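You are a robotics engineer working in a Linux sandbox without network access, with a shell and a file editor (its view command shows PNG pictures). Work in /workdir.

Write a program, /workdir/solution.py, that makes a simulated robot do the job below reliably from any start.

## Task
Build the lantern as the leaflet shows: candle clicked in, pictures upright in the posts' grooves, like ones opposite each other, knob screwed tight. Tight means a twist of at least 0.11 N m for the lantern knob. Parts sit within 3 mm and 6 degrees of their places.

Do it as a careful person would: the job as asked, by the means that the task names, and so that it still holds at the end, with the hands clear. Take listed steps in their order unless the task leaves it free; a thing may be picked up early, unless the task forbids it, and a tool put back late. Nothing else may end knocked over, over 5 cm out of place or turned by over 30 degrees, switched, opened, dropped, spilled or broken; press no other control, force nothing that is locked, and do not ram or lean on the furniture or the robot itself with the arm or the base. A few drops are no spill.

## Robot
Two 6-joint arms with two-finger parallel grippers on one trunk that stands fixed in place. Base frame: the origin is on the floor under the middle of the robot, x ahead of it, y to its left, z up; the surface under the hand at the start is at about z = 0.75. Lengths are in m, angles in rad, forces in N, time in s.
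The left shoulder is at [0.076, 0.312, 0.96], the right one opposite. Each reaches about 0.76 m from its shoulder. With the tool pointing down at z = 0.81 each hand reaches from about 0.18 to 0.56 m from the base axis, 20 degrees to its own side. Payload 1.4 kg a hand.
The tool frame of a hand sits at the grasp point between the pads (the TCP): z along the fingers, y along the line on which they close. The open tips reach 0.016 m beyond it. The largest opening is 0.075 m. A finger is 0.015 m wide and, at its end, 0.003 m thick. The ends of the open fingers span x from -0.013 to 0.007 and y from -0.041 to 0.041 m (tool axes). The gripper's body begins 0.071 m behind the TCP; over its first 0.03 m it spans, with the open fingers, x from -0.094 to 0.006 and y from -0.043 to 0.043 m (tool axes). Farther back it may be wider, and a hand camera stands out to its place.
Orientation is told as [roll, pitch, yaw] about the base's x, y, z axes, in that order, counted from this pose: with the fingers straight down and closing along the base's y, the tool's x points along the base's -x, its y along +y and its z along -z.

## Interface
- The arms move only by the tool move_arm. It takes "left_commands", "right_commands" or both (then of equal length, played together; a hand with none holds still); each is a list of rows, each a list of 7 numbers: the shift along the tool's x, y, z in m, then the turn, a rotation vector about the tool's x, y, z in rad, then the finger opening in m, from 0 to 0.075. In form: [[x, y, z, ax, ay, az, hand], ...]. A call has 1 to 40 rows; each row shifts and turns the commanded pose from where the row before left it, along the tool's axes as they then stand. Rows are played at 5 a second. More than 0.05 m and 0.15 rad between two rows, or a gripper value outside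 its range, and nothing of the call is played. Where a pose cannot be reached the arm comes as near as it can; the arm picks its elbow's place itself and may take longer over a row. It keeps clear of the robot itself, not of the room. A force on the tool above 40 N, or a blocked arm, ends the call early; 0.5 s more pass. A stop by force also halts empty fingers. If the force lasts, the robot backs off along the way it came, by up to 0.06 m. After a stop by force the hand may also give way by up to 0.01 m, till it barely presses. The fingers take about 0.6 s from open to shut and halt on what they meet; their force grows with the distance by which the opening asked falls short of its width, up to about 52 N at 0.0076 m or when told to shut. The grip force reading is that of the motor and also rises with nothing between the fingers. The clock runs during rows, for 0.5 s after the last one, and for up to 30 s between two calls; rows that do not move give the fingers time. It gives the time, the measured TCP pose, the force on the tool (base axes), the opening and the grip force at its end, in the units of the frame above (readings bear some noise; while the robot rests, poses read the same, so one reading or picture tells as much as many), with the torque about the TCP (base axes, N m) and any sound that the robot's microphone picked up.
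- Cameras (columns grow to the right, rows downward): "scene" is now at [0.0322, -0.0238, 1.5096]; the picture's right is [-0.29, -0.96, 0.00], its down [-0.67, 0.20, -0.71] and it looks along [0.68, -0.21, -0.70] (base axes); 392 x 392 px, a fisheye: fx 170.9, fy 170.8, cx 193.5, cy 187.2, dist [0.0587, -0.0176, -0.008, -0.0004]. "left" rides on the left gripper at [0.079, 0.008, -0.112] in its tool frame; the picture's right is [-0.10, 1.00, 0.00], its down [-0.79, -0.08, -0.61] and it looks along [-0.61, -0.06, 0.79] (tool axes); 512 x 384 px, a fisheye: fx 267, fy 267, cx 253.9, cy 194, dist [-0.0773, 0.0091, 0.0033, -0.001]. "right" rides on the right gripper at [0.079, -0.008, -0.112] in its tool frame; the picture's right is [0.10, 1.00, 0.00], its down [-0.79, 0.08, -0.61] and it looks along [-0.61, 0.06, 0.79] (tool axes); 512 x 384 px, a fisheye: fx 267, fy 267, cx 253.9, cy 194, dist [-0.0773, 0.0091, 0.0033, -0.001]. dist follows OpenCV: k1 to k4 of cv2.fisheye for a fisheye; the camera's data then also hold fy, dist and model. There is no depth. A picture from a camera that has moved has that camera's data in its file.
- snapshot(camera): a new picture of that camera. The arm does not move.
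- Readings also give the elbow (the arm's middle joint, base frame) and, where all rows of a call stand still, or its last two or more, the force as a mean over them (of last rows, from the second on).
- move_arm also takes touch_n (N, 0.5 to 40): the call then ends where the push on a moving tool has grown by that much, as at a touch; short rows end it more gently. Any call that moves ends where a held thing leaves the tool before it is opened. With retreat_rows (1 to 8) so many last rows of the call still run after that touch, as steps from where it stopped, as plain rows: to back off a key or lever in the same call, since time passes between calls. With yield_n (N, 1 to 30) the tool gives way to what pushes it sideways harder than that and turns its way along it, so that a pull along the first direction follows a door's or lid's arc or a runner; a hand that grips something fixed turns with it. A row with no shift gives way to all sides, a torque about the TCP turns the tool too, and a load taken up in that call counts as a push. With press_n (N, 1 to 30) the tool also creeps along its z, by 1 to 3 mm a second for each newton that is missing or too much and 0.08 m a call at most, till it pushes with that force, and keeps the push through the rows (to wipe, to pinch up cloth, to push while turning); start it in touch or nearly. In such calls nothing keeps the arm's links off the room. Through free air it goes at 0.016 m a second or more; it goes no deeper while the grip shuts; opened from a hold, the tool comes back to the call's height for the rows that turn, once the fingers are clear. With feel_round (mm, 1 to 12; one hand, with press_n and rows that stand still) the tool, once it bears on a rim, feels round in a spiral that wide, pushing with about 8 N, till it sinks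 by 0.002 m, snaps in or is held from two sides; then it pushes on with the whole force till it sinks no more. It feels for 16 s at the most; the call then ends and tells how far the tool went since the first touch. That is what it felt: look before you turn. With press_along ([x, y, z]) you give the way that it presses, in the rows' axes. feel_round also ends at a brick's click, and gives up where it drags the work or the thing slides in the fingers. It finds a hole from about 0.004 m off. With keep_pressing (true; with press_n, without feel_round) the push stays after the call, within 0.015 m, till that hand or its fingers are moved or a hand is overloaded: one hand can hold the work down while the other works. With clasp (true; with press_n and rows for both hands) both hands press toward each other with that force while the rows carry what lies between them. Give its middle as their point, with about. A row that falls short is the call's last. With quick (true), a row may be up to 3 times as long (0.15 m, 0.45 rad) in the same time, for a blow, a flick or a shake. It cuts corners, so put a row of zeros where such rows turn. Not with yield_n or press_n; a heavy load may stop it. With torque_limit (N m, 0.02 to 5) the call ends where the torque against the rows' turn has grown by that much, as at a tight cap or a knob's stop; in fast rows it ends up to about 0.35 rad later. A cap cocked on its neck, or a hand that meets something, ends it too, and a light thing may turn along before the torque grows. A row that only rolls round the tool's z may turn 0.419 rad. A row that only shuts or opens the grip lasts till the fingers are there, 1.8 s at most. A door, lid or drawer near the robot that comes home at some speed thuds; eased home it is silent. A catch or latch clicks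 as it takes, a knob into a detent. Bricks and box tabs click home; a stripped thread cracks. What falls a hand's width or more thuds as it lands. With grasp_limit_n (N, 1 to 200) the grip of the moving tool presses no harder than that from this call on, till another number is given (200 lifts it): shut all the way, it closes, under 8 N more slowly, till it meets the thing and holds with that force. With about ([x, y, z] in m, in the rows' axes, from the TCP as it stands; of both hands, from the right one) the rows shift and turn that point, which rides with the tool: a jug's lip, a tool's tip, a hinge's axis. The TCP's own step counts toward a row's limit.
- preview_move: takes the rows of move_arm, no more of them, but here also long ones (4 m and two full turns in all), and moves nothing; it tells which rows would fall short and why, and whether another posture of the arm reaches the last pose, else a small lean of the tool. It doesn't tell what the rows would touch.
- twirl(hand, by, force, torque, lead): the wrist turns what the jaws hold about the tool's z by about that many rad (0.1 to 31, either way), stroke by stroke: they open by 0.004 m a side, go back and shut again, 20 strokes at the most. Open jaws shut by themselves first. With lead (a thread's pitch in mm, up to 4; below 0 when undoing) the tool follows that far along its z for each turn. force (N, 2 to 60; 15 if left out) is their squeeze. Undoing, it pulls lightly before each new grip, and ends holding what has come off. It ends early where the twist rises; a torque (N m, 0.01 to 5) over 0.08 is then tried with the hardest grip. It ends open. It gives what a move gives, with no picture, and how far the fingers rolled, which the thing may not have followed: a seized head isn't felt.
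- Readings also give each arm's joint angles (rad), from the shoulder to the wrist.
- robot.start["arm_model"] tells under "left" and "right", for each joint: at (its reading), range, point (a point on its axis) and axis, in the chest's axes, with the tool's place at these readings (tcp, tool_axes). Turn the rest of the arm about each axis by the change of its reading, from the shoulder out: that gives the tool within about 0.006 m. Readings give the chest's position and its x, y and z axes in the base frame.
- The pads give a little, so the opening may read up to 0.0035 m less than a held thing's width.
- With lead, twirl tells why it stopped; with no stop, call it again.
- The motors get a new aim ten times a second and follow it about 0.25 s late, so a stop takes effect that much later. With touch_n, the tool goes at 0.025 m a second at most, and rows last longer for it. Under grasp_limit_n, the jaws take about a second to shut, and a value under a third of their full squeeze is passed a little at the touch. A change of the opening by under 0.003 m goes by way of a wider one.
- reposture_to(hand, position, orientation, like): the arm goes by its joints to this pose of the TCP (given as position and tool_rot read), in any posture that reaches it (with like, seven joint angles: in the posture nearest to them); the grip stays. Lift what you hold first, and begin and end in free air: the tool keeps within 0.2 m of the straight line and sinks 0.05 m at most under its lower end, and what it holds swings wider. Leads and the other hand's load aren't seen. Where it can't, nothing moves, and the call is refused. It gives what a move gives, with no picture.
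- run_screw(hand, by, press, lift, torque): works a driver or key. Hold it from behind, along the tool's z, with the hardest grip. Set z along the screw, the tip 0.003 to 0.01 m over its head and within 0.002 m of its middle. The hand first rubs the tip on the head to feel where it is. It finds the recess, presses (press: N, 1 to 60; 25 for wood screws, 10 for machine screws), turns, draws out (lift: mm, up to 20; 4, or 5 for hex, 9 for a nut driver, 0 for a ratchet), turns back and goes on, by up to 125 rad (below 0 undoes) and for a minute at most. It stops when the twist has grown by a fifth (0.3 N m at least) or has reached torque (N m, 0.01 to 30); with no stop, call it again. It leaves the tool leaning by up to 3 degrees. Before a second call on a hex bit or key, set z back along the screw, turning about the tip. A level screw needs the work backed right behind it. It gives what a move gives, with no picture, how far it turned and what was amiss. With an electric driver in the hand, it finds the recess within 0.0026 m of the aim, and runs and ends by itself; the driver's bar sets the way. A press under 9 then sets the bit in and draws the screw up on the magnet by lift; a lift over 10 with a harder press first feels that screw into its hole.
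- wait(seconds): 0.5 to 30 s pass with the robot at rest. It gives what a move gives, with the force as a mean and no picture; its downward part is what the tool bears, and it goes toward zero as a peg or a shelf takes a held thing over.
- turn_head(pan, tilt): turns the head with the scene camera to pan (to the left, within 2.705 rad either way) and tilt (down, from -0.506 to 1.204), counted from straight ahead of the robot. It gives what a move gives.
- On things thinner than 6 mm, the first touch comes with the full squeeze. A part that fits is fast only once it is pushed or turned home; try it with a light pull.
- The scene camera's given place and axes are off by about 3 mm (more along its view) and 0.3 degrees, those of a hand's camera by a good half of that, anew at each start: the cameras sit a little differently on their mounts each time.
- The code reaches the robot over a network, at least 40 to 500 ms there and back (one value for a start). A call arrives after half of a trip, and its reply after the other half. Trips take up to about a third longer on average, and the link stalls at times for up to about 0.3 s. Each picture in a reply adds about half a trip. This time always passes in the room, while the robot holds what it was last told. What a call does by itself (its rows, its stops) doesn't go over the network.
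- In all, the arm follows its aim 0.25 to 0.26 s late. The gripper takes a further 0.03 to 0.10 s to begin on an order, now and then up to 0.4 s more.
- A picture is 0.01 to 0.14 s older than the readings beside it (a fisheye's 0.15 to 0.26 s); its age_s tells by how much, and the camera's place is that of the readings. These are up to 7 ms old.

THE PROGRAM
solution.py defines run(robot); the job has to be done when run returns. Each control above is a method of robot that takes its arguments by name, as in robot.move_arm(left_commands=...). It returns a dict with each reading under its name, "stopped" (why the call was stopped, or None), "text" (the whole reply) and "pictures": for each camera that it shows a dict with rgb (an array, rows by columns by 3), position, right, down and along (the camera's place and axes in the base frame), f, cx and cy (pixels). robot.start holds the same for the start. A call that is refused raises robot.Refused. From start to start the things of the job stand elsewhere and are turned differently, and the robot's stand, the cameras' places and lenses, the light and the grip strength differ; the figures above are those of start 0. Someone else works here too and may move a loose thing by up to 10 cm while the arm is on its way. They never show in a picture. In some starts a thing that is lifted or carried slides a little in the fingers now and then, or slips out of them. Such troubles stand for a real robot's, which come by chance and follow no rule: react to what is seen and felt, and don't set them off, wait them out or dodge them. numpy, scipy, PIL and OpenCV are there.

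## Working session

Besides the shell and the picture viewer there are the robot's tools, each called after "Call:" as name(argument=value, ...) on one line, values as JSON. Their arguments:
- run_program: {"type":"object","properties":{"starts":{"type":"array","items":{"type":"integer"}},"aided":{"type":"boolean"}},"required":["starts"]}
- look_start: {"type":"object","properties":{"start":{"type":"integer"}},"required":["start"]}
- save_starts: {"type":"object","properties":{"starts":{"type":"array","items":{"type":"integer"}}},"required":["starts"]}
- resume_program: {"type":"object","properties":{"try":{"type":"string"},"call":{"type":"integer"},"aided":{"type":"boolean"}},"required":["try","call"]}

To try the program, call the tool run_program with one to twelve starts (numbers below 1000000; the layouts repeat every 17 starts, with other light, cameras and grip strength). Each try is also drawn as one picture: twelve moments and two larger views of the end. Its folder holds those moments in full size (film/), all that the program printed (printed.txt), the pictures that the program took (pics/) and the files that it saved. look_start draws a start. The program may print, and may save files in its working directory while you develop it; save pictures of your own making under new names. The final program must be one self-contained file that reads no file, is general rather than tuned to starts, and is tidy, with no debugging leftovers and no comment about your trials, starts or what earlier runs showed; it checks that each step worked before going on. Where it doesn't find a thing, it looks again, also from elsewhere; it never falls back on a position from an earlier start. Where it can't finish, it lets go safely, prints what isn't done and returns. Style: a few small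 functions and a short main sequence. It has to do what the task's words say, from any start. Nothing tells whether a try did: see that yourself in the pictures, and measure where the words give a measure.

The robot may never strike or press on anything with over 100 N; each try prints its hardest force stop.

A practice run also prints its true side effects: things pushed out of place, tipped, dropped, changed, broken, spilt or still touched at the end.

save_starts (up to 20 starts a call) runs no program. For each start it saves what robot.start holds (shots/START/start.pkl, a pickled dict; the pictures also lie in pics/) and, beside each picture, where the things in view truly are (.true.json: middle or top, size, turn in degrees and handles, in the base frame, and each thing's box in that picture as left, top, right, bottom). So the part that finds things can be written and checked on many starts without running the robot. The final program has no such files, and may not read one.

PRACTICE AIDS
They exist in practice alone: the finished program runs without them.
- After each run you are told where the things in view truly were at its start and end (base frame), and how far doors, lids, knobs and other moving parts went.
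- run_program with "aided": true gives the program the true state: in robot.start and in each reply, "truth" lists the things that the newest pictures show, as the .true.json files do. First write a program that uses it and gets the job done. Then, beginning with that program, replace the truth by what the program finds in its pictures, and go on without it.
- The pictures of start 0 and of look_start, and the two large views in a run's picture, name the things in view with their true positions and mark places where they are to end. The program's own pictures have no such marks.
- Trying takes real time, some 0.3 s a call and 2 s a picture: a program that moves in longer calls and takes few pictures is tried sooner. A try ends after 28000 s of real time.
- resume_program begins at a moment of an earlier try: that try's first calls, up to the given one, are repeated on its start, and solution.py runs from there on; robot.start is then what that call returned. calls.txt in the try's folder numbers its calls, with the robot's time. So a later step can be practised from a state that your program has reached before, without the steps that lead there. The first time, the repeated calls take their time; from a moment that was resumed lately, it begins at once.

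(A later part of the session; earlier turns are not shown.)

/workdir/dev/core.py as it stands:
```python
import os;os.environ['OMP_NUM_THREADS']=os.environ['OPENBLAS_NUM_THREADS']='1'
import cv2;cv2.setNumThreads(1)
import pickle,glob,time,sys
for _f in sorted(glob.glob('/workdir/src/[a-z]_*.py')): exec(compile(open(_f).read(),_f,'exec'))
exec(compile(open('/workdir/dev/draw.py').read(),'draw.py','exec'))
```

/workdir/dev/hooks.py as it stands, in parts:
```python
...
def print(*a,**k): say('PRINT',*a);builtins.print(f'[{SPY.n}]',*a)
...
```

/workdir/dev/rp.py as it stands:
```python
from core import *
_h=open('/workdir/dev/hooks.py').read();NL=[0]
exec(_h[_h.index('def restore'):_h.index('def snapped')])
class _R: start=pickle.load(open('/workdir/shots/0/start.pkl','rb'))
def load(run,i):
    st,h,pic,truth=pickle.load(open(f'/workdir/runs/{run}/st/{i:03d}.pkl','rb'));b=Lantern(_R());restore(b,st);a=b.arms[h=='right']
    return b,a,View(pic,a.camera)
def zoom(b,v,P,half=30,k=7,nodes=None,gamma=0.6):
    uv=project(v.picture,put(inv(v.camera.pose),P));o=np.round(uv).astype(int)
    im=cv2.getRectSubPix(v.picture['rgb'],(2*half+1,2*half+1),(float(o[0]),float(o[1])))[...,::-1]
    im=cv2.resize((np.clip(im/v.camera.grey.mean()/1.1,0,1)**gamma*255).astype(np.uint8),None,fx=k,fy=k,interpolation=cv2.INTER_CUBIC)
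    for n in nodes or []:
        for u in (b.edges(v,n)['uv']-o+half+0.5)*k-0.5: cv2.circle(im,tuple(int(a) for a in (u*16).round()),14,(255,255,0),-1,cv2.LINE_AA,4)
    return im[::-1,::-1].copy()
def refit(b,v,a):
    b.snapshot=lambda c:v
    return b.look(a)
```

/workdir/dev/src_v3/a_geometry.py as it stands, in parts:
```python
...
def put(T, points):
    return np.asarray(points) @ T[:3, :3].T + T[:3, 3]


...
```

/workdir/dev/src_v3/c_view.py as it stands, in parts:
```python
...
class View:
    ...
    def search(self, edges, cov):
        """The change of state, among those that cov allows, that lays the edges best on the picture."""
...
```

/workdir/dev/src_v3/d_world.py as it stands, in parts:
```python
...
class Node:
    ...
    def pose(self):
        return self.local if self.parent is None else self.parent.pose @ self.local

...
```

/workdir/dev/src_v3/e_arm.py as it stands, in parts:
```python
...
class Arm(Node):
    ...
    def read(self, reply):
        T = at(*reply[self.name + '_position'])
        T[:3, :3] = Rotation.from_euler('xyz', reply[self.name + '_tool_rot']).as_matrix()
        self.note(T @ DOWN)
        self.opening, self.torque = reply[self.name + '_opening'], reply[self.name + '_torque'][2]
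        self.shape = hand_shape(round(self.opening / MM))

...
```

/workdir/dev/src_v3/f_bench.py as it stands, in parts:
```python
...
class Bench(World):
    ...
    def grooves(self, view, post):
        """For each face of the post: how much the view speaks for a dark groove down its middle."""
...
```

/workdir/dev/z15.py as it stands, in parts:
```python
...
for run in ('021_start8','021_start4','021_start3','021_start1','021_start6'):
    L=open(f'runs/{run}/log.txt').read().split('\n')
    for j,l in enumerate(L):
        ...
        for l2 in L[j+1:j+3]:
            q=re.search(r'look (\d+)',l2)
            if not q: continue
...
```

Call:
run_program(starts=[17,18,19,20,21,22,23,24,25,26,27,28], aided=true)

```text
start 17: the program ran to its end; ended at 730 s after 434 calls; force stops 0; side effects: nl panel0 is still touched; picture: runs/026_start17/film.png
truly, at the start (base frame, m): lantern base middle [0.566, -0.003, 0.765], turned 171.0 degrees; lantern post middle [0.445, 0.135, 0.819], turned -90.0 degrees; lantern post middle [0.497, 0.135, 0.819], turned 90.0 degrees; lantern post middle [0.549, 0.135, 0.819], turned 0.0 degrees; lantern post middle [0.601, 0.135, 0.819], turned -180.0 degrees; blossom panel middle [0.443, 0.26, 0.806], turned -90.0 degrees; fish panel middle [0.495, 0.26, 0.806], turned -90.0 degrees; blossom panel middle [0.599, 0.26, 0.806], turned -90.0 degrees; fish panel middle [0.547, 0.26, 0.806], turned -90.0 degrees; top frame middle [0.439, -0.24, 0.798], turned -3.0 degrees; large roof middle [0.611, -0.202, 0.772], turned -94.0 degrees; small roof middle [0.57, -0.336, 0.769], turned -93.0 degrees; plastic candle middle [0.365, 0.174, 0.776], turned -104.0 degrees; lantern knob middle [0.476, -0.389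, 0.773], turned 86.0 degrees; red plug middle [0.43, -0.518, 0.756], turned 90.0 degrees; yellow plug middle [0.472, -0.533, 0.756], turned 90.0 degrees
truly, at the end (base frame, m): lantern base middle [0.411, 0.01, 0.765], turned -170.0 degrees; lantern post middle [0.448, 0.063, 0.822], turned -80.0 degrees; lantern post middle [0.373, -0.043, 0.822], turned 11.0 degrees; lantern post middle [0.358, 0.048, 0.822], turned -80.0 degrees; lantern post middle [0.464, -0.028, 0.822], turned 97.0 degrees; blossom panel middle [0.455, 0.02, 0.935], turned -80.0 degrees; fish panel middle [0.495, 0.26, 0.806], turned -90.0 degrees; blossom panel middle [0.599, 0.26, 0.806], turned -90.0 degrees; fish panel middle [0.547, 0.26, 0.806], turned -90.0 degrees; top frame middle [0.439, -0.24, 0.798], turned -3.0 degrees; large roof middle [0.611, -0.202, 0.772], turned -94.0 degrees; small roof middle [0.57, -0.336, 0.769], turned -93.0 degrees; plastic candle middle [0.411, 0.01, 0.798], turned -107.0 degrees; lantern parts rack middle [0.545, 0.22, 0.76], turned -90.0 degrees; lantern parts tray middle [0.533, -0.257, 0.755], turned -94.0 degrees; lantern leaflet middle [0.878, 0.012, 0.883], turned -88.0 degrees
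[308] the blossom panel does not show in the fingers
[339] the blossom panel does not show in the fingers
[364] the blossom panel does not show in the fingers
[410] the blossom panel does not show in the fingers
[432] the blossom panel does not show in the fingers
+ 3) % 4]]), self.insert)
    ~~~~~~~~~~~~^^^^^^^^^^^^^^^^^^^^^^^^^^^^^^^^^^^^^^^^^^^^^^^^^^^^^^^^^^^^^^^^^^^^^^^^^^^^^^^^^^^^^^^^^^^^^^^^^^^
  File "solution.py", line 1421, in attempt
    raise Failed(f'the {part.name} is not in its place')
<run_path>.Failed: the blossom panel is not in its place

[434] end, real 1167 cpu 90

start 18: the program ran to its end; ended at 1697 s after 872 calls; force stops 0; side effects: nl panel0 is still touched; picture: runs/026_start18/film.png
truly, at the start (base frame, m): lantern base middle [0.355, -0.03, 0.765], turned 79.0 degrees; lantern post middle [0.308, 0.147, 0.819], turned -91.0 degrees; lantern post middle [0.36, 0.147, 0.819], turned 89.0 degrees; lantern post middle [0.412, 0.146, 0.819], turned -1.0 degrees; lantern post middle [0.464, 0.145, 0.819], turned 179.0 degrees; blossom panel middle [0.308, 0.272, 0.806], turned -91.0 degrees; fish panel middle [0.36, 0.272, 0.806], turned -91.0 degrees; blossom panel middle [0.464, 0.27, 0.806], turned -91.0 degrees; fish panel middle [0.412, 0.271, 0.806], turned -91.0 degrees; top frame middle [0.318, -0.254, 0.798], turned -167.0 degrees; large roof middle [0.474, -0.22, 0.772], turned -90.0 degrees; small roof middle [0.474, -0.37, 0.769], turned -90.0 degrees; plastic candle middle [0.232, 0.179, 0.776], turned -180.0 degrees; lantern knob middle [0.262, -0.362, 0.773], turned -116.0 degrees; lantern parts tray middle [0.4, -0.28, 0.755], turned -90.0 degrees; lantern parts rack middle [0.409, 0.231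, 0.76], turned -91.0 degrees
truly, at the end (base frame, m): lantern base middle [0.318, 0.037, 0.765], turned 90.0 degrees; lantern post middle [0.272, 0.083, 0.822], turned -90.0 degrees; lantern post middle [0.364, -0.009, 0.822], turned 91.0 degrees; lantern post middle [0.272, -0.022, 0.828], turned 0.0 degrees; lantern post middle [0.364, 0.083, 0.822], turned -179.0 degrees; blossom panel middle [0.272, 0.024, 0.931], turned -89.0 degrees; fish panel middle [0.36, 0.272, 0.806], turned -91.0 degrees; blossom panel middle [0.464, 0.27, 0.806], turned -91.0 degrees; fish panel middle [0.412, 0.271, 0.806], turned -91.0 degrees; top frame middle [0.318, -0.254, 0.798], turned -167.0 degrees; large roof middle [0.474, -0.22, 0.772], turned -90.0 degrees; small roof middle [0.474, -0.37, 0.769], turned -90.0 degrees; plastic candle middle [0.318, 0.037, 0.798], turned -118.0 degrees; lantern knob middle [0.262, -0.362, 0.773], turned -116.0 degrees; lantern parts rack middle [0.409, 0.231, 0.76], turned -91.0 degrees; lantern parts tray middle [0.4, -0.28, 0.755], turned -90.0 degrees
[345] the right arm finds no clear way
[467] the blossom panel does not show in the fingers
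[587] the right arm finds no clear way
[702] the blossom panel does not show in the fingers
[869] the left arm was stopped: out of reach
f.play(aims, **options)
    ~~~~~~~~~^^^^^^^^^^^^^^^^^
  File "solution.py", line 1574, in g
    r=f(s,*a,**k)
  File "solution.py", line 651, in play
    raise Failed(f"the {self.name} arm was stopped: {reply['stopped'] or 'out of reach'}")
<run_path>.Failed: the left arm was stopped: out of reach

[872] end, real 2770 cpu 204

start 19: the program ran to its end; ended at 327 s after 158 calls; force stops 0; side effects: nl candle is still touched; picture: runs/026_start19/film.png
truly, at the start (base frame, m): lantern base middle [0.346, -0.16, 0.765], turned 27.0 degrees; lantern post middle [0.34, 0.003, 0.819], turned -93.0 degrees; lantern post middle [0.392, 0.0, 0.819], turned 87.0 degrees; lantern post middle [0.444, -0.003, 0.819], turned -3.0 degrees; lantern post middle [0.496, -0.006, 0.819], turned 177.0 degrees; blossom panel middle [0.346, 0.128, 0.806], turned -93.0 degrees; fish panel middle [0.398, 0.125, 0.806], turned -93.0 degrees; blossom panel middle [0.502, 0.119, 0.806], turned -93.0 degrees; fish panel middle [0.45, 0.122, 0.806], turned -93.0 degrees; top frame middle [0.369, -0.399, 0.798], turned -80.0 degrees; large roof middle [0.524, -0.37, 0.772], turned -90.0 degrees; small roof middle [0.524, -0.52, 0.769], turned -90.0 degrees; plastic candle middle [0.515, -0.116, 0.776], turned 95.0 degrees; lantern knob middle [0.268, -0.343, 0.769], turned -109.0 degrees; lantern parts tray middle [0.45, -0.43, 0.755], turned -90.0 degrees; lantern parts rack middle [0.445, 0.082, 0.76], turned -93.0 degrees
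truly, at the end (base frame, m): lantern base middle [0.193, -0.557, 0.965], turned -28.0 degrees; lantern post middle [0.444, -0.003, 0.819], turned -3.0 degrees; blossom panel middle [0.502, 0.119, 0.806], turned -93.0 degrees; fish panel middle [0.45, 0.122, 0.806], turned -93.0 degrees; top frame middle [0.368, -0.455, 0.798], turned -70.0 degrees; large roof middle [0.524, -0.37, 0.772], turned -90.0 degrees; small roof middle [0.524, -0.52, 0.769], turned -90.0 degrees; plastic candle middle [0.197, -0.563, 0.997], turned 9.0 degrees; lantern knob middle [0.268, -0.343, 0.769], turned -109.0 degrees; lantern parts tray middle [0.45, -0.43, 0.755], turned -90.0 degrees; red plug middle [0.33, -0.668, 0.756], turned 90.0 degrees; yellow plug middle [0.372, -0.683, 0.756], turned 90.0 degrees; blue plug middle [0.414, -0.653, 0.756], turned 90.0 degrees; lantern parts rack middle [0.445, 0.082, 0.76], turned -93.0 degrees
[93] the right arm was stopped: out of reach
[148] the right arm does not reach far enough
[152] the right arm does not reach far enough
[155] the right arm does not reach far enough
[158] the right arm does not reach far enough
le
    self.attempt(self.candle, Seat(self.base, at(z=0.022)), self.insert)
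    ~~~~~~~~~~~~^^^^^^^^^^^^^^^^^^^^^^^^^^^^^^^^^^^^^^^^^^^^^^^^^^^^^^^^
  File "solution.py", line 1421, in attempt
    raise Failed(f'the {part.name} is not in its place')
<run_path>.Failed: the candle is not in its place

[158] end, real 408 cpu 39

start 20: the program ran to its end; ended at 2296 s after 1081 calls; force stops 0; side effects: nl panel0 is still touched; picture: runs/026_start20/film.png
truly, at the start (base frame, m): lantern base middle [0.404, -0.109, 0.765], turned 64.0 degrees; lantern post middle [0.383, 0.041, 0.819], turned -92.0 degrees; lantern post middle [0.436, 0.039, 0.819], turned 88.0 degrees; lantern post middle [0.487, 0.038, 0.819], turned -2.0 degrees; lantern post middle [0.539, 0.036, 0.819], turned 178.0 degrees; blossom panel middle [0.386, 0.166, 0.806], turned -92.0 degrees; fish panel middle [0.438, 0.164, 0.806], turned -92.0 degrees; blossom panel middle [0.542, 0.161, 0.806], turned -92.0 degrees; fish panel middle [0.49, 0.162, 0.806], turned -92.0 degrees; top frame middle [0.399, -0.306, 0.798], turned -89.0 degrees; large roof middle [0.56, -0.31, 0.772], turned -89.0 degrees; small roof middle [0.564, -0.46, 0.769], turned -89.0 degrees; plastic candle middle [0.493, 0.253, 0.779], turned 76.0 degrees; lantern knob middle [0.38, -0.51, 0.773], turned 59.0 degrees; lantern parts tray middle [0.488, -0.372, 0.755], turned -89.0 degrees; lantern parts rack middle [0.486, 0.123, 0.76], turned -92.0 degrees
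truly, at the end (base frame, m): lantern base middle [0.36, -0.073, 0.765], turned 80.0 degrees; lantern post middle [0.414, -0.036, 0.822], turned -100.0 degrees; lantern post middle [0.307, -0.111, 0.822], turned -9.0 degrees; lantern post middle [0.323, -0.02, 0.822], turned -8.0 degrees; lantern post middle [0.397, -0.127, 0.822], turned 80.0 degrees; blossom panel middle [0.364, -0.023, 0.934], turned -10.0 degrees; fish panel middle [0.429, 0.167, 0.806], turned -96.0 degrees; blossom panel middle [0.532, 0.157, 0.806], turned -96.0 degrees; fish panel middle [0.481, 0.162, 0.806], turned -96.0 degrees; top frame middle [0.409, -0.397, 0.798], turned -89.0 degrees; large roof middle [0.56, -0.31, 0.772], turned -89.0 degrees; small roof middle [0.564, -0.46, 0.769], turned -89.0 degrees; plastic candle middle [0.36, -0.073, 0.798], turned 4.0 degrees; lantern knob middle [0.38, -0.51, 0.773], turned 59.0 degrees; lantern parts rack middle [0.475, 0.123, 0.76], turned -96.0 degrees; lantern parts tray middle [0.488, -0.372, 0.755], turned -89.0 degrees
[231] the blossom panel is not where it was
[473] the blossom panel does not go in
[700] the blossom panel does not go in
[890] the blossom panel does not go in
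[1079] the blossom panel does not go in
+ 3) % 4]]), self.insert)
    ~~~~~~~~~~~~^^^^^^^^^^^^^^^^^^^^^^^^^^^^^^^^^^^^^^^^^^^^^^^^^^^^^^^^^^^^^^^^^^^^^^^^^^^^^^^^^^^^^^^^^^^^^^^^^^^
  File "solution.py", line 1421, in attempt
    raise Failed(f'the {part.name} is not in its place')
<run_path>.Failed: the blossom panel is not in its place

[1081] end, real 3748 cpu 244

start 21: the program ran to its end; ended at 2464 s after 1264 calls; force stops 0; side effects: nl panel0 is still touched; picture: runs/026_start21/film.png
truly, at the start (base frame, m): lantern base middle [0.448, -0.022, 0.765], turned -85.0 degrees; lantern post middle [0.317, 0.141, 0.819], turned -83.0 degrees; lantern post middle [0.368, 0.147, 0.819], turned 97.0 degrees; lantern post middle [0.42, 0.153, 0.819], turned 7.0 degrees; lantern post middle [0.472, 0.159, 0.819], turned -173.0 degrees; blossom panel middle [0.3, 0.265, 0.806], turned -83.0 degrees; fish panel middle [0.352, 0.271, 0.806], turned -83.0 degrees; blossom panel middle [0.455, 0.283, 0.806], turned -83.0 degrees; fish panel middle [0.403, 0.277, 0.806], turned -83.0 degrees; top frame middle [0.318, -0.198, 0.798], turned -91.0 degrees; large roof middle [0.479, -0.209, 0.772], turned -91.0 degrees; small roof middle [0.424, -0.361, 0.769], turned 79.0 degrees; plastic candle middle [0.334, -0.061, 0.776], turned 29.0 degrees; lantern knob middle [0.227, -0.064, 0.769], turned 10.0 degrees; lantern parts rack middle [0.406, 0.237, 0.76], turned -83.0 degrees; lantern parts tray middle [0.404, -0.268, 0.755], turned -91.0 degrees
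truly, at the end (base frame, m): lantern base middle [0.441, 0.045, 0.765], turned -80.0 degrees; lantern post middle [0.479, 0.098, 0.822], turned -80.0 degrees; lantern post middle [0.404, -0.009, 0.822], turned 11.0 degrees; lantern post middle [0.388, 0.082, 0.822], turned -80.0 degrees; lantern post middle [0.494, 0.007, 0.822], turned 101.0 degrees; blossom panel middle [0.43, 0.092, 0.941], turned 10.0 degrees; fish panel middle [0.352, 0.271, 0.806], turned -83.0 degrees; blossom panel middle [0.455, 0.283, 0.806], turned -83.0 degrees; fish panel middle [0.403, 0.277, 0.806], turned -83.0 degrees; top frame middle [0.318, -0.198, 0.798], turned -91.0 degrees; large roof middle [0.479, -0.209, 0.772], turned -91.0 degrees; small roof middle [0.424, -0.361, 0.769], turned 79.0 degrees; plastic candle middle [0.441, 0.045, 0.798], turned 23.0 degrees; lantern knob middle [0.227, -0.064, 0.769], turned 10.0 degrees; lantern parts rack middle [0.406, 0.237, 0.76], turned -83.0 degrees; lantern leaflet middle [0.715, -0.032, 0.883], turned -84.0 degrees
[146] the post is not where it was
[530] the blossom panel does not go in
[712] the blossom panel does not go in
[896] the blossom panel does not go in
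[1079] the blossom panel does not go in
[1262] the blossom panel does not go in
+ 3) % 4]]), self.insert)
    ~~~~~~~~~~~~^^^^^^^^^^^^^^^^^^^^^^^^^^^^^^^^^^^^^^^^^^^^^^^^^^^^^^^^^^^^^^^^^^^^^^^^^^^^^^^^^^^^^^^^^^^^^^^^^^^
  File "solution.py", line 1421, in attempt
    raise Failed(f'the {part.name} is not in its place')
<run_path>.Failed: the blossom panel is not in its place

[1264] end, real 4281 cpu 303

start 22: the program ran to its end; ended at 2450 s after 1359 calls; force stops 0; side effects: nl post3 is still touched; picture: runs/026_start22/film.png
truly, at the start (base frame, m): lantern base middle [0.343, -0.16, 0.765], turned 33.0 degrees; lantern post middle [0.284, -0.005, 0.819], turned -93.0 degrees; lantern post middle [0.336, -0.008, 0.819], turned 87.0 degrees; lantern post middle [0.388, -0.011, 0.819], turned -3.0 degrees; lantern post middle [0.44, -0.014, 0.819], turned 177.0 degrees; blossom panel middle [0.289, 0.119, 0.806], turned -93.0 degrees; fish panel middle [0.341, 0.117, 0.806], turned -93.0 degrees; blossom panel middle [0.444, 0.111, 0.806], turned -93.0 degrees; fish panel middle [0.392, 0.114, 0.806], turned -93.0 degrees; top frame middle [0.293, -0.36, 0.798], turned -90.0 degrees; large roof middle [0.454, -0.367, 0.772], turned -90.0 degrees; small roof middle [0.455, -0.517, 0.769], turned -90.0 degrees; plastic candle middle [0.489, -0.004, 0.782], turned -130.0 degrees; lantern knob middle [0.581, -0.496, 0.769], turned -134.0 degrees; lantern parts tray middle [0.381, -0.428, 0.755], turned -90.0 degrees; lantern parts rack middle [0.388, 0.074, 0.76], turned -93.0 degrees
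truly, at the end (base frame, m): lantern base middle [0.28, -0.144, 0.765], turned 68.0 degrees; lantern post middle [0.284, -0.005, 0.819], turned -93.0 degrees; lantern post middle [0.336, -0.008, 0.819], turned 87.0 degrees; lantern post middle [0.388, -0.011, 0.819], turned -3.0 degrees; lantern post middle [0.305, -0.198, 0.836], turned 77.0 degrees; blossom panel middle [0.289, 0.119, 0.806], turned -93.0 degrees; fish panel middle [0.341, 0.117, 0.806], turned -93.0 degrees; blossom panel middle [0.444, 0.111, 0.806], turned -93.0 degrees; fish panel middle [0.392, 0.114, 0.806], turned -93.0 degrees; top frame middle [0.293, -0.36, 0.798], turned -90.0 degrees; large roof middle [0.454, -0.367, 0.772], turned -90.0 degrees; small roof middle [0.455, -0.517, 0.769], turned -90.0 degrees; plastic candle middle [0.28, -0.144, 0.798], turned -102.0 degrees; lantern knob middle [0.581, -0.496, 0.769], turned -134.0 degrees; lantern parts tray middle [0.381, -0.428, 0.755], turned -90.0 degrees; lantern parts rack middle [0.388, 0.074, 0.76], turned -93.0 degrees
truly, parts that move: slide switch slides from 0 (shut) to 14 (open) mm: 0 at the start, 0 to 0 on the way, 0 at the end
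[414] the post does not go in
[647] the post does not go in
[865] the post does not go in
[1095] the post does not go in
[1357] the post does not go in
elf.attempt(self.posts[k], Seat(self.base, POST_PLACES[k]), self.insert)
    ~~~~~~~~~~~~^^^^^^^^^^^^^^^^^^^^^^^^^^^^^^^^^^^^^^^^^^^^^^^^^^^^^^^^^^^^^
  File "solution.py", line 1421, in attempt
    raise Failed(f'the {part.name} is not in its place')
<run_path>.Failed: the post is not in its place

[1359] end, real 4082 cpu 208

start 23: the program ran to its end; ended at 824 s after 480 calls; force stops 0; side effects: nl panel0 is still touched; picture: runs/026_start23/film.png
truly, at the start (base frame, m): lantern base middle [0.6, -0.096, 0.765], turned -167.0 degrees; lantern post middle [0.402, 0.054, 0.819], turned -93.0 degrees; lantern post middle [0.454, 0.052, 0.819], turned 87.0 degrees; lantern post middle [0.505, 0.049, 0.819], turned -3.0 degrees; lantern post middle [0.557, 0.047, 0.819], turned 177.0 degrees; blossom panel middle [0.406, 0.179, 0.806], turned -93.0 degrees; fish panel middle [0.458, 0.177, 0.806], turned -93.0 degrees; blossom panel middle [0.562, 0.172, 0.806], turned -93.0 degrees; fish panel middle [0.51, 0.174, 0.806], turned -93.0 degrees; top frame middle [0.409, -0.303, 0.798], turned -89.0 degrees; large roof middle [0.57, -0.308, 0.772], turned -89.0 degrees; small roof middle [0.573, -0.458, 0.769], turned -89.0 degrees; plastic candle middle [0.405, -0.155, 0.776], turned -17.0 degrees; lantern knob middle [0.386, -0.456, 0.773], turned 26.0 degrees; lantern parts tray middle [0.497, -0.37, 0.755], turned -89.0 degrees; lantern parts rack middle [0.506, 0.134, 0.76], turned -93.0 degrees
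truly, at the end (base frame, m): lantern base middle [0.361, -0.06, 0.765], turned 180.0 degrees; lantern post middle [0.408, -0.015, 0.822], turned -90.0 degrees; lantern post middle [0.315, -0.106, 0.822], turned 0.0 degrees; lantern post middle [0.315, -0.014, 0.822], turned -90.0 degrees; lantern post middle [0.407, -0.106, 0.822], turned 91.0 degrees; blossom panel middle [0.314, -0.06, 0.94], turned -90.0 degrees; fish panel middle [0.458, 0.177, 0.806], turned -93.0 degrees; blossom panel middle [0.562, 0.172, 0.806], turned -93.0 degrees; fish panel middle [0.51, 0.174, 0.806], turned -93.0 degrees; top frame middle [0.409, -0.303, 0.798], turned -89.0 degrees; large roof middle [0.57, -0.308, 0.772], turned -89.0 degrees; small roof middle [0.573, -0.458, 0.769], turned -89.0 degrees; plastic candle middle [0.361, -0.06, 0.798], turned -24.0 degrees; lantern knob middle [0.386, -0.456, 0.773], turned 26.0 degrees; lantern parts rack middle [0.506, 0.134, 0.76], turned -93.0 degrees; lantern parts tray middle [0.497, -0.37, 0.755], turned -89.0 degrees
[384] the blossom panel does not show in the fingers
[406] the blossom panel does not show in the fingers
[431] the blossom panel does not show in the fingers
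[456] the blossom panel does not show in the fingers
[478] the blossom panel does not show in the fingers
+ 3) % 4]]), self.insert)
    ~~~~~~~~~~~~^^^^^^^^^^^^^^^^^^^^^^^^^^^^^^^^^^^^^^^^^^^^^^^^^^^^^^^^^^^^^^^^^^^^^^^^^^^^^^^^^^^^^^^^^^^^^^^^^^^
  File "solution.py", line 1421, in attempt
    raise Failed(f'the {part.name} is not in its place')
<run_path>.Failed: the blossom panel is not in its place

[480] end, real 1275 cpu 99

start 24: the program ran to its end; ended at 259 s after 101 calls; force stops 0; side effects: none; picture: runs/026_start24/film.png
truly, at the start (base frame, m): lantern base middle [0.337, -0.053, 0.765], turned -95.0 degrees; lantern post middle [0.345, 0.085, 0.819], turned -90.0 degrees; lantern post middle [0.397, 0.085, 0.819], turned 90.0 degrees; lantern post middle [0.449, 0.085, 0.819], turned 0.0 degrees; lantern post middle [0.501, 0.085, 0.819], turned -180.0 degrees; blossom panel middle [0.343, 0.21, 0.806], turned -90.0 degrees; fish panel middle [0.395, 0.21, 0.806], turned -90.0 degrees; blossom panel middle [0.499, 0.21, 0.806], turned -90.0 degrees; fish panel middle [0.447, 0.21, 0.806], turned -90.0 degrees; top frame middle [0.363, -0.262, 0.798], turned -90.0 degrees; large roof middle [0.515, -0.09, 0.768], turned -164.0 degrees; small roof middle [0.524, -0.42, 0.769], turned -90.0 degrees; plastic candle middle [0.288, 0.067, 0.779], turned -101.0 degrees; lantern knob middle [0.724, -0.374, 0.769], turned 138.0 degrees; lantern parts tray middle [0.45, -0.33, 0.755], turned -90.0 degrees; lantern parts rack middle [0.445, 0.17, 0.76], turned -90.0 degrees
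truly, at the end (base frame, m): lantern base middle [0.307, -0.051, 0.765], turned -90.0 degrees; lantern post middle [0.345, 0.085, 0.819], turned -90.0 degrees; lantern post middle [0.397, 0.085, 0.819], turned 90.0 degrees; blossom panel middle [0.343, 0.21, 0.806], turned -90.0 degrees; fish panel middle [0.395, 0.21, 0.806], turned -90.0 degrees; blossom panel middle [0.499, 0.21, 0.806], turned -90.0 degrees; fish panel middle [0.447, 0.21, 0.806], turned -90.0 degrees; top frame middle [0.363, -0.262, 0.798], turned -90.0 degrees; large roof middle [0.515, -0.09, 0.768], turned -164.0 degrees; small roof middle [0.524, -0.42, 0.769], turned -90.0 degrees; plastic candle middle [0.288, 0.067, 0.779], turned -101.0 degrees; lantern knob middle [0.724, -0.374, 0.769], turned 138.0 degrees; lantern parts rack middle [0.445, 0.17, 0.76], turned -90.0 degrees; lantern parts tray middle [0.45, -0.33, 0.755], turned -90.0 degrees; blue plug middle [0.414, -0.553, 0.756], turned 90.0 degrees; yellow plug middle [0.372, -0.583, 0.756], turned 90.0 degrees
[59] the candle is not where it was
[68] the candle is not where it was
[78] the candle is not where it was
[87] the candle is not where it was
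[97] the candle is not where it was
le
    self.attempt(self.candle, Seat(self.base, at(z=0.022)), self.insert)
    ~~~~~~~~~~~~^^^^^^^^^^^^^^^^^^^^^^^^^^^^^^^^^^^^^^^^^^^^^^^^^^^^^^^^
  File "solution.py", line 1421, in attempt
    raise Failed(f'the {part.name} is not in its place')
<run_path>.Failed: the candle is not in its place

[101] end, real 274 cpu 30

start 25: the program ran to its end; ended at 1903 s after 1230 calls; force stops 2, the hardest at 40 N; side effects: nl candle is still touched; picture: runs/026_start25/film.png
truly, at the start (base frame, m): lantern base middle [0.445, -0.001, 0.765], turned -85.0 degrees; lantern post middle [0.435, 0.144, 0.819], turned -93.0 degrees; lantern post middle [0.487, 0.141, 0.819], turned 87.0 degrees; lantern post middle [0.539, 0.139, 0.819], turned -3.0 degrees; lantern post middle [0.591, 0.137, 0.819], turned 177.0 degrees; blossom panel middle [0.439, 0.269, 0.806], turned -93.0 degrees; fish panel middle [0.491, 0.266, 0.806], turned -93.0 degrees; blossom panel middle [0.595, 0.262, 0.806], turned -93.0 degrees; fish panel middle [0.543, 0.264, 0.806], turned -93.0 degrees; top frame middle [0.441, -0.185, 0.798], turned -92.0 degrees; large roof middle [0.602, -0.197, 0.772], turned -92.0 degrees; small roof middle [0.597, -0.347, 0.769], turned -92.0 degrees; plastic candle middle [0.597, 0.05, 0.776], turned 145.0 degrees; lantern knob middle [0.477, -0.37, 0.773], turned -148.0 degrees; red plug middle [0.43, -0.518, 0.756], turned 90.0 degrees; yellow plug middle [0.472, -0.533, 0.756], turned 90.0 degrees
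truly, at the end (base frame, m): lantern base middle [0.41, 0.021, 0.765], turned -81.0 degrees; lantern post middle [0.435, 0.144, 0.819], turned -93.0 degrees; lantern post middle [0.487, 0.141, 0.819], turned 87.0 degrees; lantern post middle [0.539, 0.139, 0.819], turned -3.0 degrees; lantern post middle [0.591, 0.137, 0.819], turned 177.0 degrees; blossom panel middle [0.439, 0.269, 0.806], turned -93.0 degrees; fish panel middle [0.491, 0.266, 0.806], turned -93.0 degrees; blossom panel middle [0.595, 0.262, 0.806], turned -93.0 degrees; fish panel middle [0.543, 0.264, 0.806], turned -93.0 degrees; top frame middle [0.441, -0.185, 0.798], turned -92.0 degrees; large roof middle [0.602, -0.197, 0.772], turned -92.0 degrees; small roof middle [0.597, -0.347, 0.769], turned -92.0 degrees; plastic candle middle [0.41, 0.02, 0.813], turned 121.0 degrees; lantern knob middle [0.477, -0.37, 0.773], turned -148.0 degrees; lantern parts rack middle [0.539, 0.224, 0.76], turned -93.0 degrees; lantern parts tray middle [0.526, -0.255, 0.755], turned -92.0 degrees
[292] the candle does not go in
[493] the left arm was stopped: stopped in row 5 (left hand): the force on the tool passed its limit at 40 N (the readings are from after the stop); the commanded pose is now the measured one
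[706] the left arm was stopped: stopped in row 5 (left hand): the force on the tool passed its limit at 40 N (the readings are from after the stop); the commanded pose is now the measured one
[954] the candle does not go in
[1228] the candle does not go in
le
    self.attempt(self.candle, Seat(self.base, at(z=0.022)), self.insert)
    ~~~~~~~~~~~~^^^^^^^^^^^^^^^^^^^^^^^^^^^^^^^^^^^^^^^^^^^^^^^^^^^^^^^^
  File "solution.py", line 1421, in attempt
    raise Failed(f'the {part.name} is not in its place')
<run_path>.Failed: the candle is not in its place

[1230] end, real 2801 cpu 189

start 26: the program ran to its end; ended at 2454 s after 1224 calls; force stops 0; side effects: nl panel0 is still touched; picture: runs/026_start26/film.png
truly, at the start (base frame, m): lantern base middle [0.561, -0.014, 0.765], turned 38.0 degrees; lantern post middle [0.395, 0.135, 0.819], turned -90.0 degrees; lantern post middle [0.447, 0.135, 0.819], turned 90.0 degrees; lantern post middle [0.499, 0.135, 0.819], turned 0.0 degrees; lantern post middle [0.551, 0.135, 0.819], turned -180.0 degrees; blossom panel middle [0.393, 0.26, 0.806], turned -90.0 degrees; fish panel middle [0.445, 0.26, 0.806], turned -90.0 degrees; blossom panel middle [0.549, 0.26, 0.806], turned -90.0 degrees; fish panel middle [0.497, 0.26, 0.806], turned -90.0 degrees; top frame middle [0.37, 0.01, 0.794], turned -30.0 degrees; large roof middle [0.574, -0.22, 0.772], turned -90.0 degrees; small roof middle [0.574, -0.37, 0.769], turned -90.0 degrees; plastic candle middle [0.311, 0.248, 0.776], turned -149.0 degrees; lantern knob middle [0.373, -0.169, 0.773], turned 128.0 degrees; red plug middle [0.38, -0.518, 0.756], turned 90.0 degrees; lantern parts rack middle [0.495, 0.22, 0.76], turned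 -90.0 degrees
truly, at the end (base frame, m): lantern base middle [0.367, 0.008, 0.765], turned 89.0 degrees; lantern post middle [0.413, 0.053, 0.822], turned -91.0 degrees; lantern post middle [0.32, -0.038, 0.822], turned 0.0 degrees; lantern post middle [0.321, 0.054, 0.822], turned -91.0 degrees; lantern post middle [0.412, -0.039, 0.822], turned 90.0 degrees; blossom panel middle [0.365, 0.053, 0.941], turned -1.0 degrees; fish panel middle [0.445, 0.26, 0.806], turned -90.0 degrees; blossom panel middle [0.549, 0.26, 0.806], turned -90.0 degrees; fish panel middle [0.497, 0.26, 0.806], turned -90.0 degrees; top frame middle [0.387, 0.559, 0.794], turned 0.0 degrees; large roof middle [0.574, -0.22, 0.772], turned -90.0 degrees; small roof middle [0.574, -0.37, 0.769], turned -90.0 degrees; plastic candle middle [0.367, 0.008, 0.798], turned -138.0 degrees; lantern knob middle [0.373, -0.169, 0.773], turned 128.0 degrees; lantern parts rack middle [0.495, 0.22, 0.76], turned -90.0 degrees; lantern parts tray middle [0.5, -0.28, 0.755], turned -90.0 degrees
[456] the blossom panel does not go in
[653] the blossom panel does not go in
[839] the blossom panel does not show in the fingers
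[1031] the blossom panel does not go in
[1222] the blossom panel does not go in
+ 3) % 4]]), self.insert)
    ~~~~~~~~~~~~^^^^^^^^^^^^^^^^^^^^^^^^^^^^^^^^^^^^^^^^^^^^^^^^^^^^^^^^^^^^^^^^^^^^^^^^^^^^^^^^^^^^^^^^^^^^^^^^^^^
  File "solution.py", line 1421, in attempt
    raise Failed(f'the {part.name} is not in its place')
<run_path>.Failed: the blossom panel is not in its place

[1224] end, real 4077 cpu 283

start 27: the program ran to its end; ended at 3322 s after 1747 calls; force stops 0; side effects: nl panel0 is still touched; picture: runs/026_start27/film.png
truly, at the start (base frame, m): lantern base middle [0.601, -0.004, 0.765], turned 78.0 degrees; lantern post middle [0.41, 0.149, 0.819], turned -88.0 degrees; lantern post middle [0.462, 0.151, 0.819], turned 92.0 degrees; lantern post middle [0.514, 0.153, 0.819], turned 2.0 degrees; lantern post middle [0.566, 0.155, 0.819], turned -178.0 degrees; blossom panel middle [0.403, 0.274, 0.806], turned -88.0 degrees; fish panel middle [0.455, 0.276, 0.806], turned -88.0 degrees; blossom panel middle [0.559, 0.28, 0.806], turned -88.0 degrees; fish panel middle [0.507, 0.278, 0.806], turned -88.0 degrees; top frame middle [0.397, -0.223, 0.798], turned 92.0 degrees; large roof middle [0.564, -0.197, 0.772], turned -86.0 degrees; small roof middle [0.574, -0.347, 0.769], turned -86.0 degrees; plastic candle middle [0.324, 0.239, 0.776], turned 25.0 degrees; lantern knob middle [0.47, 0.025, 0.769], turned -30.0 degrees; lantern parts rack middle [0.506, 0.238, 0.76], turned -88.0 degrees; lantern parts tray middle [0.494, -0.262, 0.755], turned -86.0 degrees
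truly, at the end (base frame, m): lantern base middle [0.368, 0.009, 0.765], turned 3.0 degrees; lantern post middle [0.412, 0.057, 0.822], turned -87.0 degrees; lantern post middle [0.324, -0.039, 0.822], turned 3.0 degrees; lantern post middle [0.319, 0.053, 0.822], turned -87.0 degrees; lantern post middle [0.416, -0.035, 0.822], turned 92.0 degrees; blossom panel middle [0.413, 0.014, 0.945], turned -87.0 degrees; fish panel middle [0.455, 0.276, 0.806], turned -88.0 degrees; blossom panel middle [0.559, 0.28, 0.806], turned -88.0 degrees; fish panel middle [0.507, 0.278, 0.806], turned -88.0 degrees; top frame middle [0.397, -0.223, 0.798], turned 92.0 degrees; large roof middle [0.564, -0.198, 0.772], turned -86.0 degrees; small roof middle [0.574, -0.347, 0.769], turned -86.0 degrees; plastic candle middle [0.368, 0.009, 0.798], turned 60.0 degrees; lantern knob middle [0.399, 0.654, 0.769], turned 48.0 degrees; lantern parts rack middle [0.506, 0.238, 0.76], turned -88.0 degrees; lantern parts tray middle [0.494, -0.262, 0.755], turned -86.0 degrees
[81] the candle is not where it was
[497] the post does not go in
[779] the post does not go in
[1057] the post does not go in
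[1328] the post does not go in
[1569] the blossom panel does not show in the fingers
[1628] the blossom panel does not show in the fingers
[1653] the blossom panel does not show in the fingers
[1695] the blossom panel does not show in the fingers
[1745] the blossom panel does not show in the fingers
+ 3) % 4]]), self.insert)
    ~~~~~~~~~~~~^^^^^^^^^^^^^^^^^^^^^^^^^^^^^^^^^^^^^^^^^^^^^^^^^^^^^^^^^^^^^^^^^^^^^^^^^^^^^^^^^^^^^^^^^^^^^^^^^^^
  File "solution.py", line 1421, in attempt
    raise Failed(f'the {part.name} is not in its place')
<run_path>.Failed: the blossom panel is not in its place

[1747] end, real 6024 cpu 292

start 28: the program ran to its end; ended at 905 s after 417 calls; force stops 0; side effects: nl panel0 is still touched; picture: runs/026_start28/film.png
truly, at the start (base frame, m): lantern base middle [0.548, 0.008, 0.765], turned -70.0 degrees; lantern post middle [0.404, 0.146, 0.819], turned -91.0 degrees; lantern post middle [0.456, 0.145, 0.819], turned 89.0 degrees; lantern post middle [0.508, 0.144, 0.819], turned -1.0 degrees; lantern post middle [0.56, 0.143, 0.819], turned 179.0 degrees; blossom panel middle [0.405, 0.271, 0.806], turned -91.0 degrees; fish panel middle [0.457, 0.27, 0.806], turned -91.0 degrees; blossom panel middle [0.561, 0.268, 0.806], turned -91.0 degrees; fish panel middle [0.509, 0.269, 0.806], turned -91.0 degrees; top frame middle [0.39, -0.207, 0.798], turned -82.0 degrees; large roof middle [0.55, -0.193, 0.772], turned -82.0 degrees; small roof middle [0.531, -0.344, 0.769], turned -153.0 degrees; plastic candle middle [0.37, 0.244, 0.782], turned -76.0 degrees; lantern knob middle [0.38, -0.405, 0.773], turned -28.0 degrees; lantern parts rack middle [0.506, 0.229, 0.76], turned -91.0 degrees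; lantern parts tray middle [0.485, -0.262, 0.755], turned -82.0 degrees
truly, at the end (base frame, m): lantern base middle [0.361, 0.009, 0.765], turned -91.0 degrees; lantern post middle [0.408, 0.054, 0.822], turned -90.0 degrees; lantern post middle [0.314, -0.037, 0.822], turned -1.0 degrees; lantern post middle [0.316, 0.055, 0.822], turned -91.0 degrees; lantern post middle [0.406, -0.038, 0.822], turned 89.0 degrees; blossom panel middle [0.358, -0.035, 0.94], turned -1.0 degrees; fish panel middle [0.457, 0.27, 0.806], turned -91.0 degrees; blossom panel middle [0.56, 0.268, 0.806], turned -91.0 degrees; fish panel middle [0.509, 0.269, 0.806], turned -91.0 degrees; top frame middle [0.39, -0.207, 0.798], turned -82.0 degrees; large roof middle [0.55, -0.193, 0.772], turned -82.0 degrees; small roof middle [0.531, -0.344, 0.769], turned -153.0 degrees; plastic candle middle [0.361, 0.009, 0.798], turned -139.0 degrees; lantern knob middle [0.38, -0.405, 0.773], turned -28.0 degrees; lantern parts tray middle [0.485, -0.262, 0.755], turned -82.0 degrees; lantern parts rack middle [0.506, 0.229, 0.76], turned -91.0 degrees
[310] the blossom panel does not show in the fingers
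[333] the blossom panel does not show in the fingers
[357] the blossom panel does not show in the fingers
[392] the blossom panel does not show in the fingers
[415] the blossom panel does not show in the fingers
+ 3) % 4]]), self.insert)
    ~~~~~~~~~~~~^^^^^^^^^^^^^^^^^^^^^^^^^^^^^^^^^^^^^^^^^^^^^^^^^^^^^^^^^^^^^^^^^^^^^^^^^^^^^^^^^^^^^^^^^^^^^^^^^^^
  File "solution.py", line 1421, in attempt
    raise Failed(f'the {part.name} is not in its place')
<run_path>.Failed: the blossom panel is not in its place

[417] end, real 1278 cpu 90
```

```bash
cd /workdir/runs; for s in 17 18 19 20 21 22 23 24 25 26 27 28; do echo "== $s: $(grep -h ' rack \[' 026_start$s/log.txt)"; done; grep -v ' look \|pressed' 026_start17/log.txt | cut -c1-150 | head -70
```

```text
== 17: [27 57s] rack [-179, 91, 0, 179] ['blos', 'fish', 'fish', 'blos']
== 18: [29 84s] rack [-91, 90, 0, 180] ['blos', 'fish', 'fish', 'blos']
== 19: [29 72s] rack [174, 86, -4, 175] ['blos', 'fish', 'fish', 'blos']
== 20: [29 80s] rack [178, 89, -106, 177] ['blos', 'fish', 'fish', 'blos']
== 21: [28 77s] rack [-171, 95, 8, -177] ['blos', 'fish', 'fish', 'blos']
== 22: [29 70s] rack [177, 87, -3, 172] ['blos', 'fish', 'fish', 'blos']
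== 23: [28 63s] rack [178, 89, -2, 176] ['blos', 'fish', 'fish', 'blos']
== 24: [29 79s] rack [-179, 92, 2, 178] ['blos', 'fish', 'fish', 'blos']
== 25: [27 64s] rack [178, 88, -2, 177] ['blos', 'fish', 'fish', 'blos']
== 26: [26 61s] rack [-179, 90, 0, 177] ['blos', 'fish', 'fish', 'blos']
== 27: [26 58s] rack [179, 92, 1, 180] ['blos', 'fish', 'fish', 'blos']
== 28: [27 78s] rack [179, 90, -1, 177] ['blos', 'fish', 'fish', 'blos']
[0 0s] STEP survey
[8 12s] spot rack True [0.546, 0.225, 0.752] True
[8 12s] spot base True [0.567, 0.002, 0.752] True
[8 12s] spot top frame True [0.446, -0.237, 0.752] True
[8 12s] spot large roof True [0.62, -0.199, 0.752] True
[8 12s] spot small roof True [0.58, -0.335, 0.752] True
[8 12s] spot knob True [0.482, -0.388, 0.752] True
[8 12s] spot candle True [0.368, 0.179, 0.752] True
[8 12s] locate base True
[15 38s] locate rack True
[27 57s] rack [-179, 91, 0, 179] ['blos', 'fish', 'fish', 'blos']
[27 57s] locate knob True
[30 62s] STEP place_base
[30 62s] TAKE base [0.571, -0.001, 0.75]
[43 86s] took base right 0.0397 tilt 27
[53 104s] STEP insert_candle
[53 104s] TAKE candle [0.368, 0.176, 0.751]
[67 136s] took candle left 0.0321 tilt 31
[70 146s] watch 0.311
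[82 162s] aligned [ 1.1   0.26  1.23 -0.08 -0.12  0.28]
[84 166s]   START candle 0 True [ 0.37  0.66  3.57 -0.11  0.1   0.4 ] 
[86 169s]    SOUND heard: snap
[87 170s]   HOME True [ 0.75 -0.59 -0.35 -0.15  0.03 -0.18]
[92 175s] INSERTED candle [ 0.18 -0.12 -0.49 -0.34 -0.15  0.69]
[92 175s] STEP insert_posts
[92 175s] TAKE post [0.604, 0.14, 0.757]
[103 199s] took post left 0.0153 tilt 34
[106 202s] watch 0.37
[120 224s] aligned [-0.29 -0.91 -1.14 -0.07 -0.31 -0.04]
[122 231s]   START post 0 True [-2.03  1.97  2.   -0.14 -0.31 -0.21] 
[127 234s]   HOME True [-1.84  0.14 -0.18 -0.32 -0.5  -0.14]
[132 240s] INSERTED post [-0.22 -0.05  0.02 -0.06 -0.38  0.53]
[132 240s] TAKE post [0.5, 0.139, 0.757]
[141 255s] took post left 0.0156 tilt 29
[144 259s] watch 0.372
[163 290s] aligned [ 2.11 -1.89  1.82  0.22 -0.55 -0.06]
[165 297s]   START post 0 False [ 10.41 -10.11  11.28  -1.95  -1.33  -0.56] 
[174 307s] aligned [ 0.48 -1.06 -1.14 -0.3   0.14  0.15]
[176 313s]   START post 1 True [ 0.55 -1.48  0.33  0.07  0.78 -0.68] 
[181 317s]   HOME True [-0.17 -3.44  0.18 -0.54  0.73  0.15]
[186 323s] INSERTED post [-0.11 -0.88  0.32  0.08  0.25 -0.76]
[186 323s] TAKE post [0.448, 0.138, 0.758]
[195 338s] took post left 0.0155 tilt 28
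[198 344s] watch 0.309
[217 371s] aligned [-0.71  0.83  1.09  0.28  0.16  0.15]
[219 378s]   START post 0 True [-0.79  0.79  0.03 -0.23 -0.44 -0.27] 
[224 382s]   HOME True [-0.72  0.11  0.24 -0.04 -0.09  0.38]
[229 388s] INSERTED post [-0.63  0.09  0.19 -0.07 -0.23 -0.24]
[229 388s] TAKE post [0.552, 0.14, 0.757]
[242 408s] took post left 0.0152 tilt 29
[245 412s] watch 0.312
[261 436s] aligned [ 0.36  0.4  -0.1   0.09  0.33 -0.24]
[263 442s]   START post 0 True [ 0.    1.01  0.07 -0.21  0.56  0.3 ] 
[268 446s]   HOME True [-0.11  0.36  0.8   0.54 -0.17  0.06]
[273 452s] INSERTED post [-0.27 -0.14  0.86 -0.16  0.28 -0.94]
[273 452s] STEP insert_panels
[273 452s] TAKE blossom panel [0.446, 0.264, 0.754]
[282 468s] took blossom panel left 0.002 tilt 35
[285 474s] watch 0.281
[292 487s]   mouths [-32.39  20.02 -15.18] [ 57.83   0.19 -14.18]
[297 494s]   mouths [-36.03  18.99 -17.94] [ 54.19  -0.92 -18.98]
[297 494s] aligned [ 0.31 -0.94  2.77 -0.01 -0.93  0.18]
[302 507s]   mouths [-45.16   0.84   4.99] [48.78  0.02  6.88]
[302 507s]   START blossom panel 0 True [-2.34 -2.55 89.04 -0.41  0.92 -0.13] 
[308 516s] PRINT the blossom panel does not show in the fingers
[313 524s] watch 0.28
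[319 530s]   mouths [-32.63  20.   -17.48] [ 58.35  -0.41 -15.62]
[324 537s]   mouths [-38.3   18.87 -18.65] [ 52.75  -1.4  -20.59]
[328 542s]   mouths [-33.78  17.81 -12.58] [ 57.44  -2.01 -12.92]
[328 542s] aligned [-1.87 -0.27 -2.99  0.13 -0.33 -0.1 ]
```

```bash
cd /workdir; cat > dev/g1.py <<'EOF'
from rp import *
import re
for s in sys.argv[1:]:
    run=f'026_start{s}';L=open(f'runs/{run}/log.txt').read().split('\n');i=[k for k,l in enumerate(L) if ' rack [' in l][0]
    ids=[int(re.search(r'look (\d+)',l)[1]) for l in L[:i] if ' look ' in l][-3:]
    print(s,ids)
    for k in ids:
        b,a,v=load(run,k);refit(b,v,a)
        print('  ',put(inv(b.rack.pose),v.camera.pose[:3,3]).round(2),*[np.array(list(b.grooves(v,p))).round(0).astype(int) for p in b.posts])
EOF
python3 dev/g1.py 17 18 20 21
```

```text
17 [4, 5, 6]
   [-0.13 -0.01  0.24] [ 0 -4  0  0] [0 8 8 0] [ 0  0 -5  0] [0 0 8 0]
   [-0.07 -0.    0.23] [0 0 0 0] [0 2 0 0] [ 0  8 -5  0] [0 0 8 0]
   [-0.08  0.07  0.23] [ 0 -5  0  0] [0 8 0 0] [0 8 0 0] [ 0 -1  5  0]
18 [4, 5, 6]
   [-0.16 -0.01  0.22] [ 0 -4 -4  0] [0 0 8 0] [ 0  0 -5  0] [0 0 8 0]
   [-0.01 -0.03  0.25] [0 0 0 0] [0 0 0 0] [0 8 0 0] [ 0 -4  8  0]
   [-0.07  0.07  0.23] [ 0 -5  0  0] [0 8 0 0] [0 8 0 0] [ 0 -2  5  0]
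20 [4, 5, 6]
   [-0.16 -0.    0.22] [ 0 -4  0  0] [0 8 8 0] [ 0  0 -5  0] [0 0 8 0]
   [-0.07 -0.01  0.22] [0 0 0 0] [0 1 0 0] [ 0  0 -7  0] [0 0 8 0]
   [-0.09  0.07  0.23] [ 0 -5  0  0] [0 8 0 0] [ 0 -8 -7  0] [ 0 -2  8  0]
21 [4, 5, 6]
   [-0.13 -0.02  0.24] [ 0 -4  0  0] [0 0 8 0] [ 0  0 -4  0] [0 0 8 0]
   [-0.03 -0.    0.24] [0 0 0 0] [0 5 0 0] [0 8 0 0] [ 0 -4  8  0]
   [-0.02  0.09  0.19] [ 0 -5  0  0] [0 8 0 0] [0 8 0 0] [ 0 -5  0  0]
```

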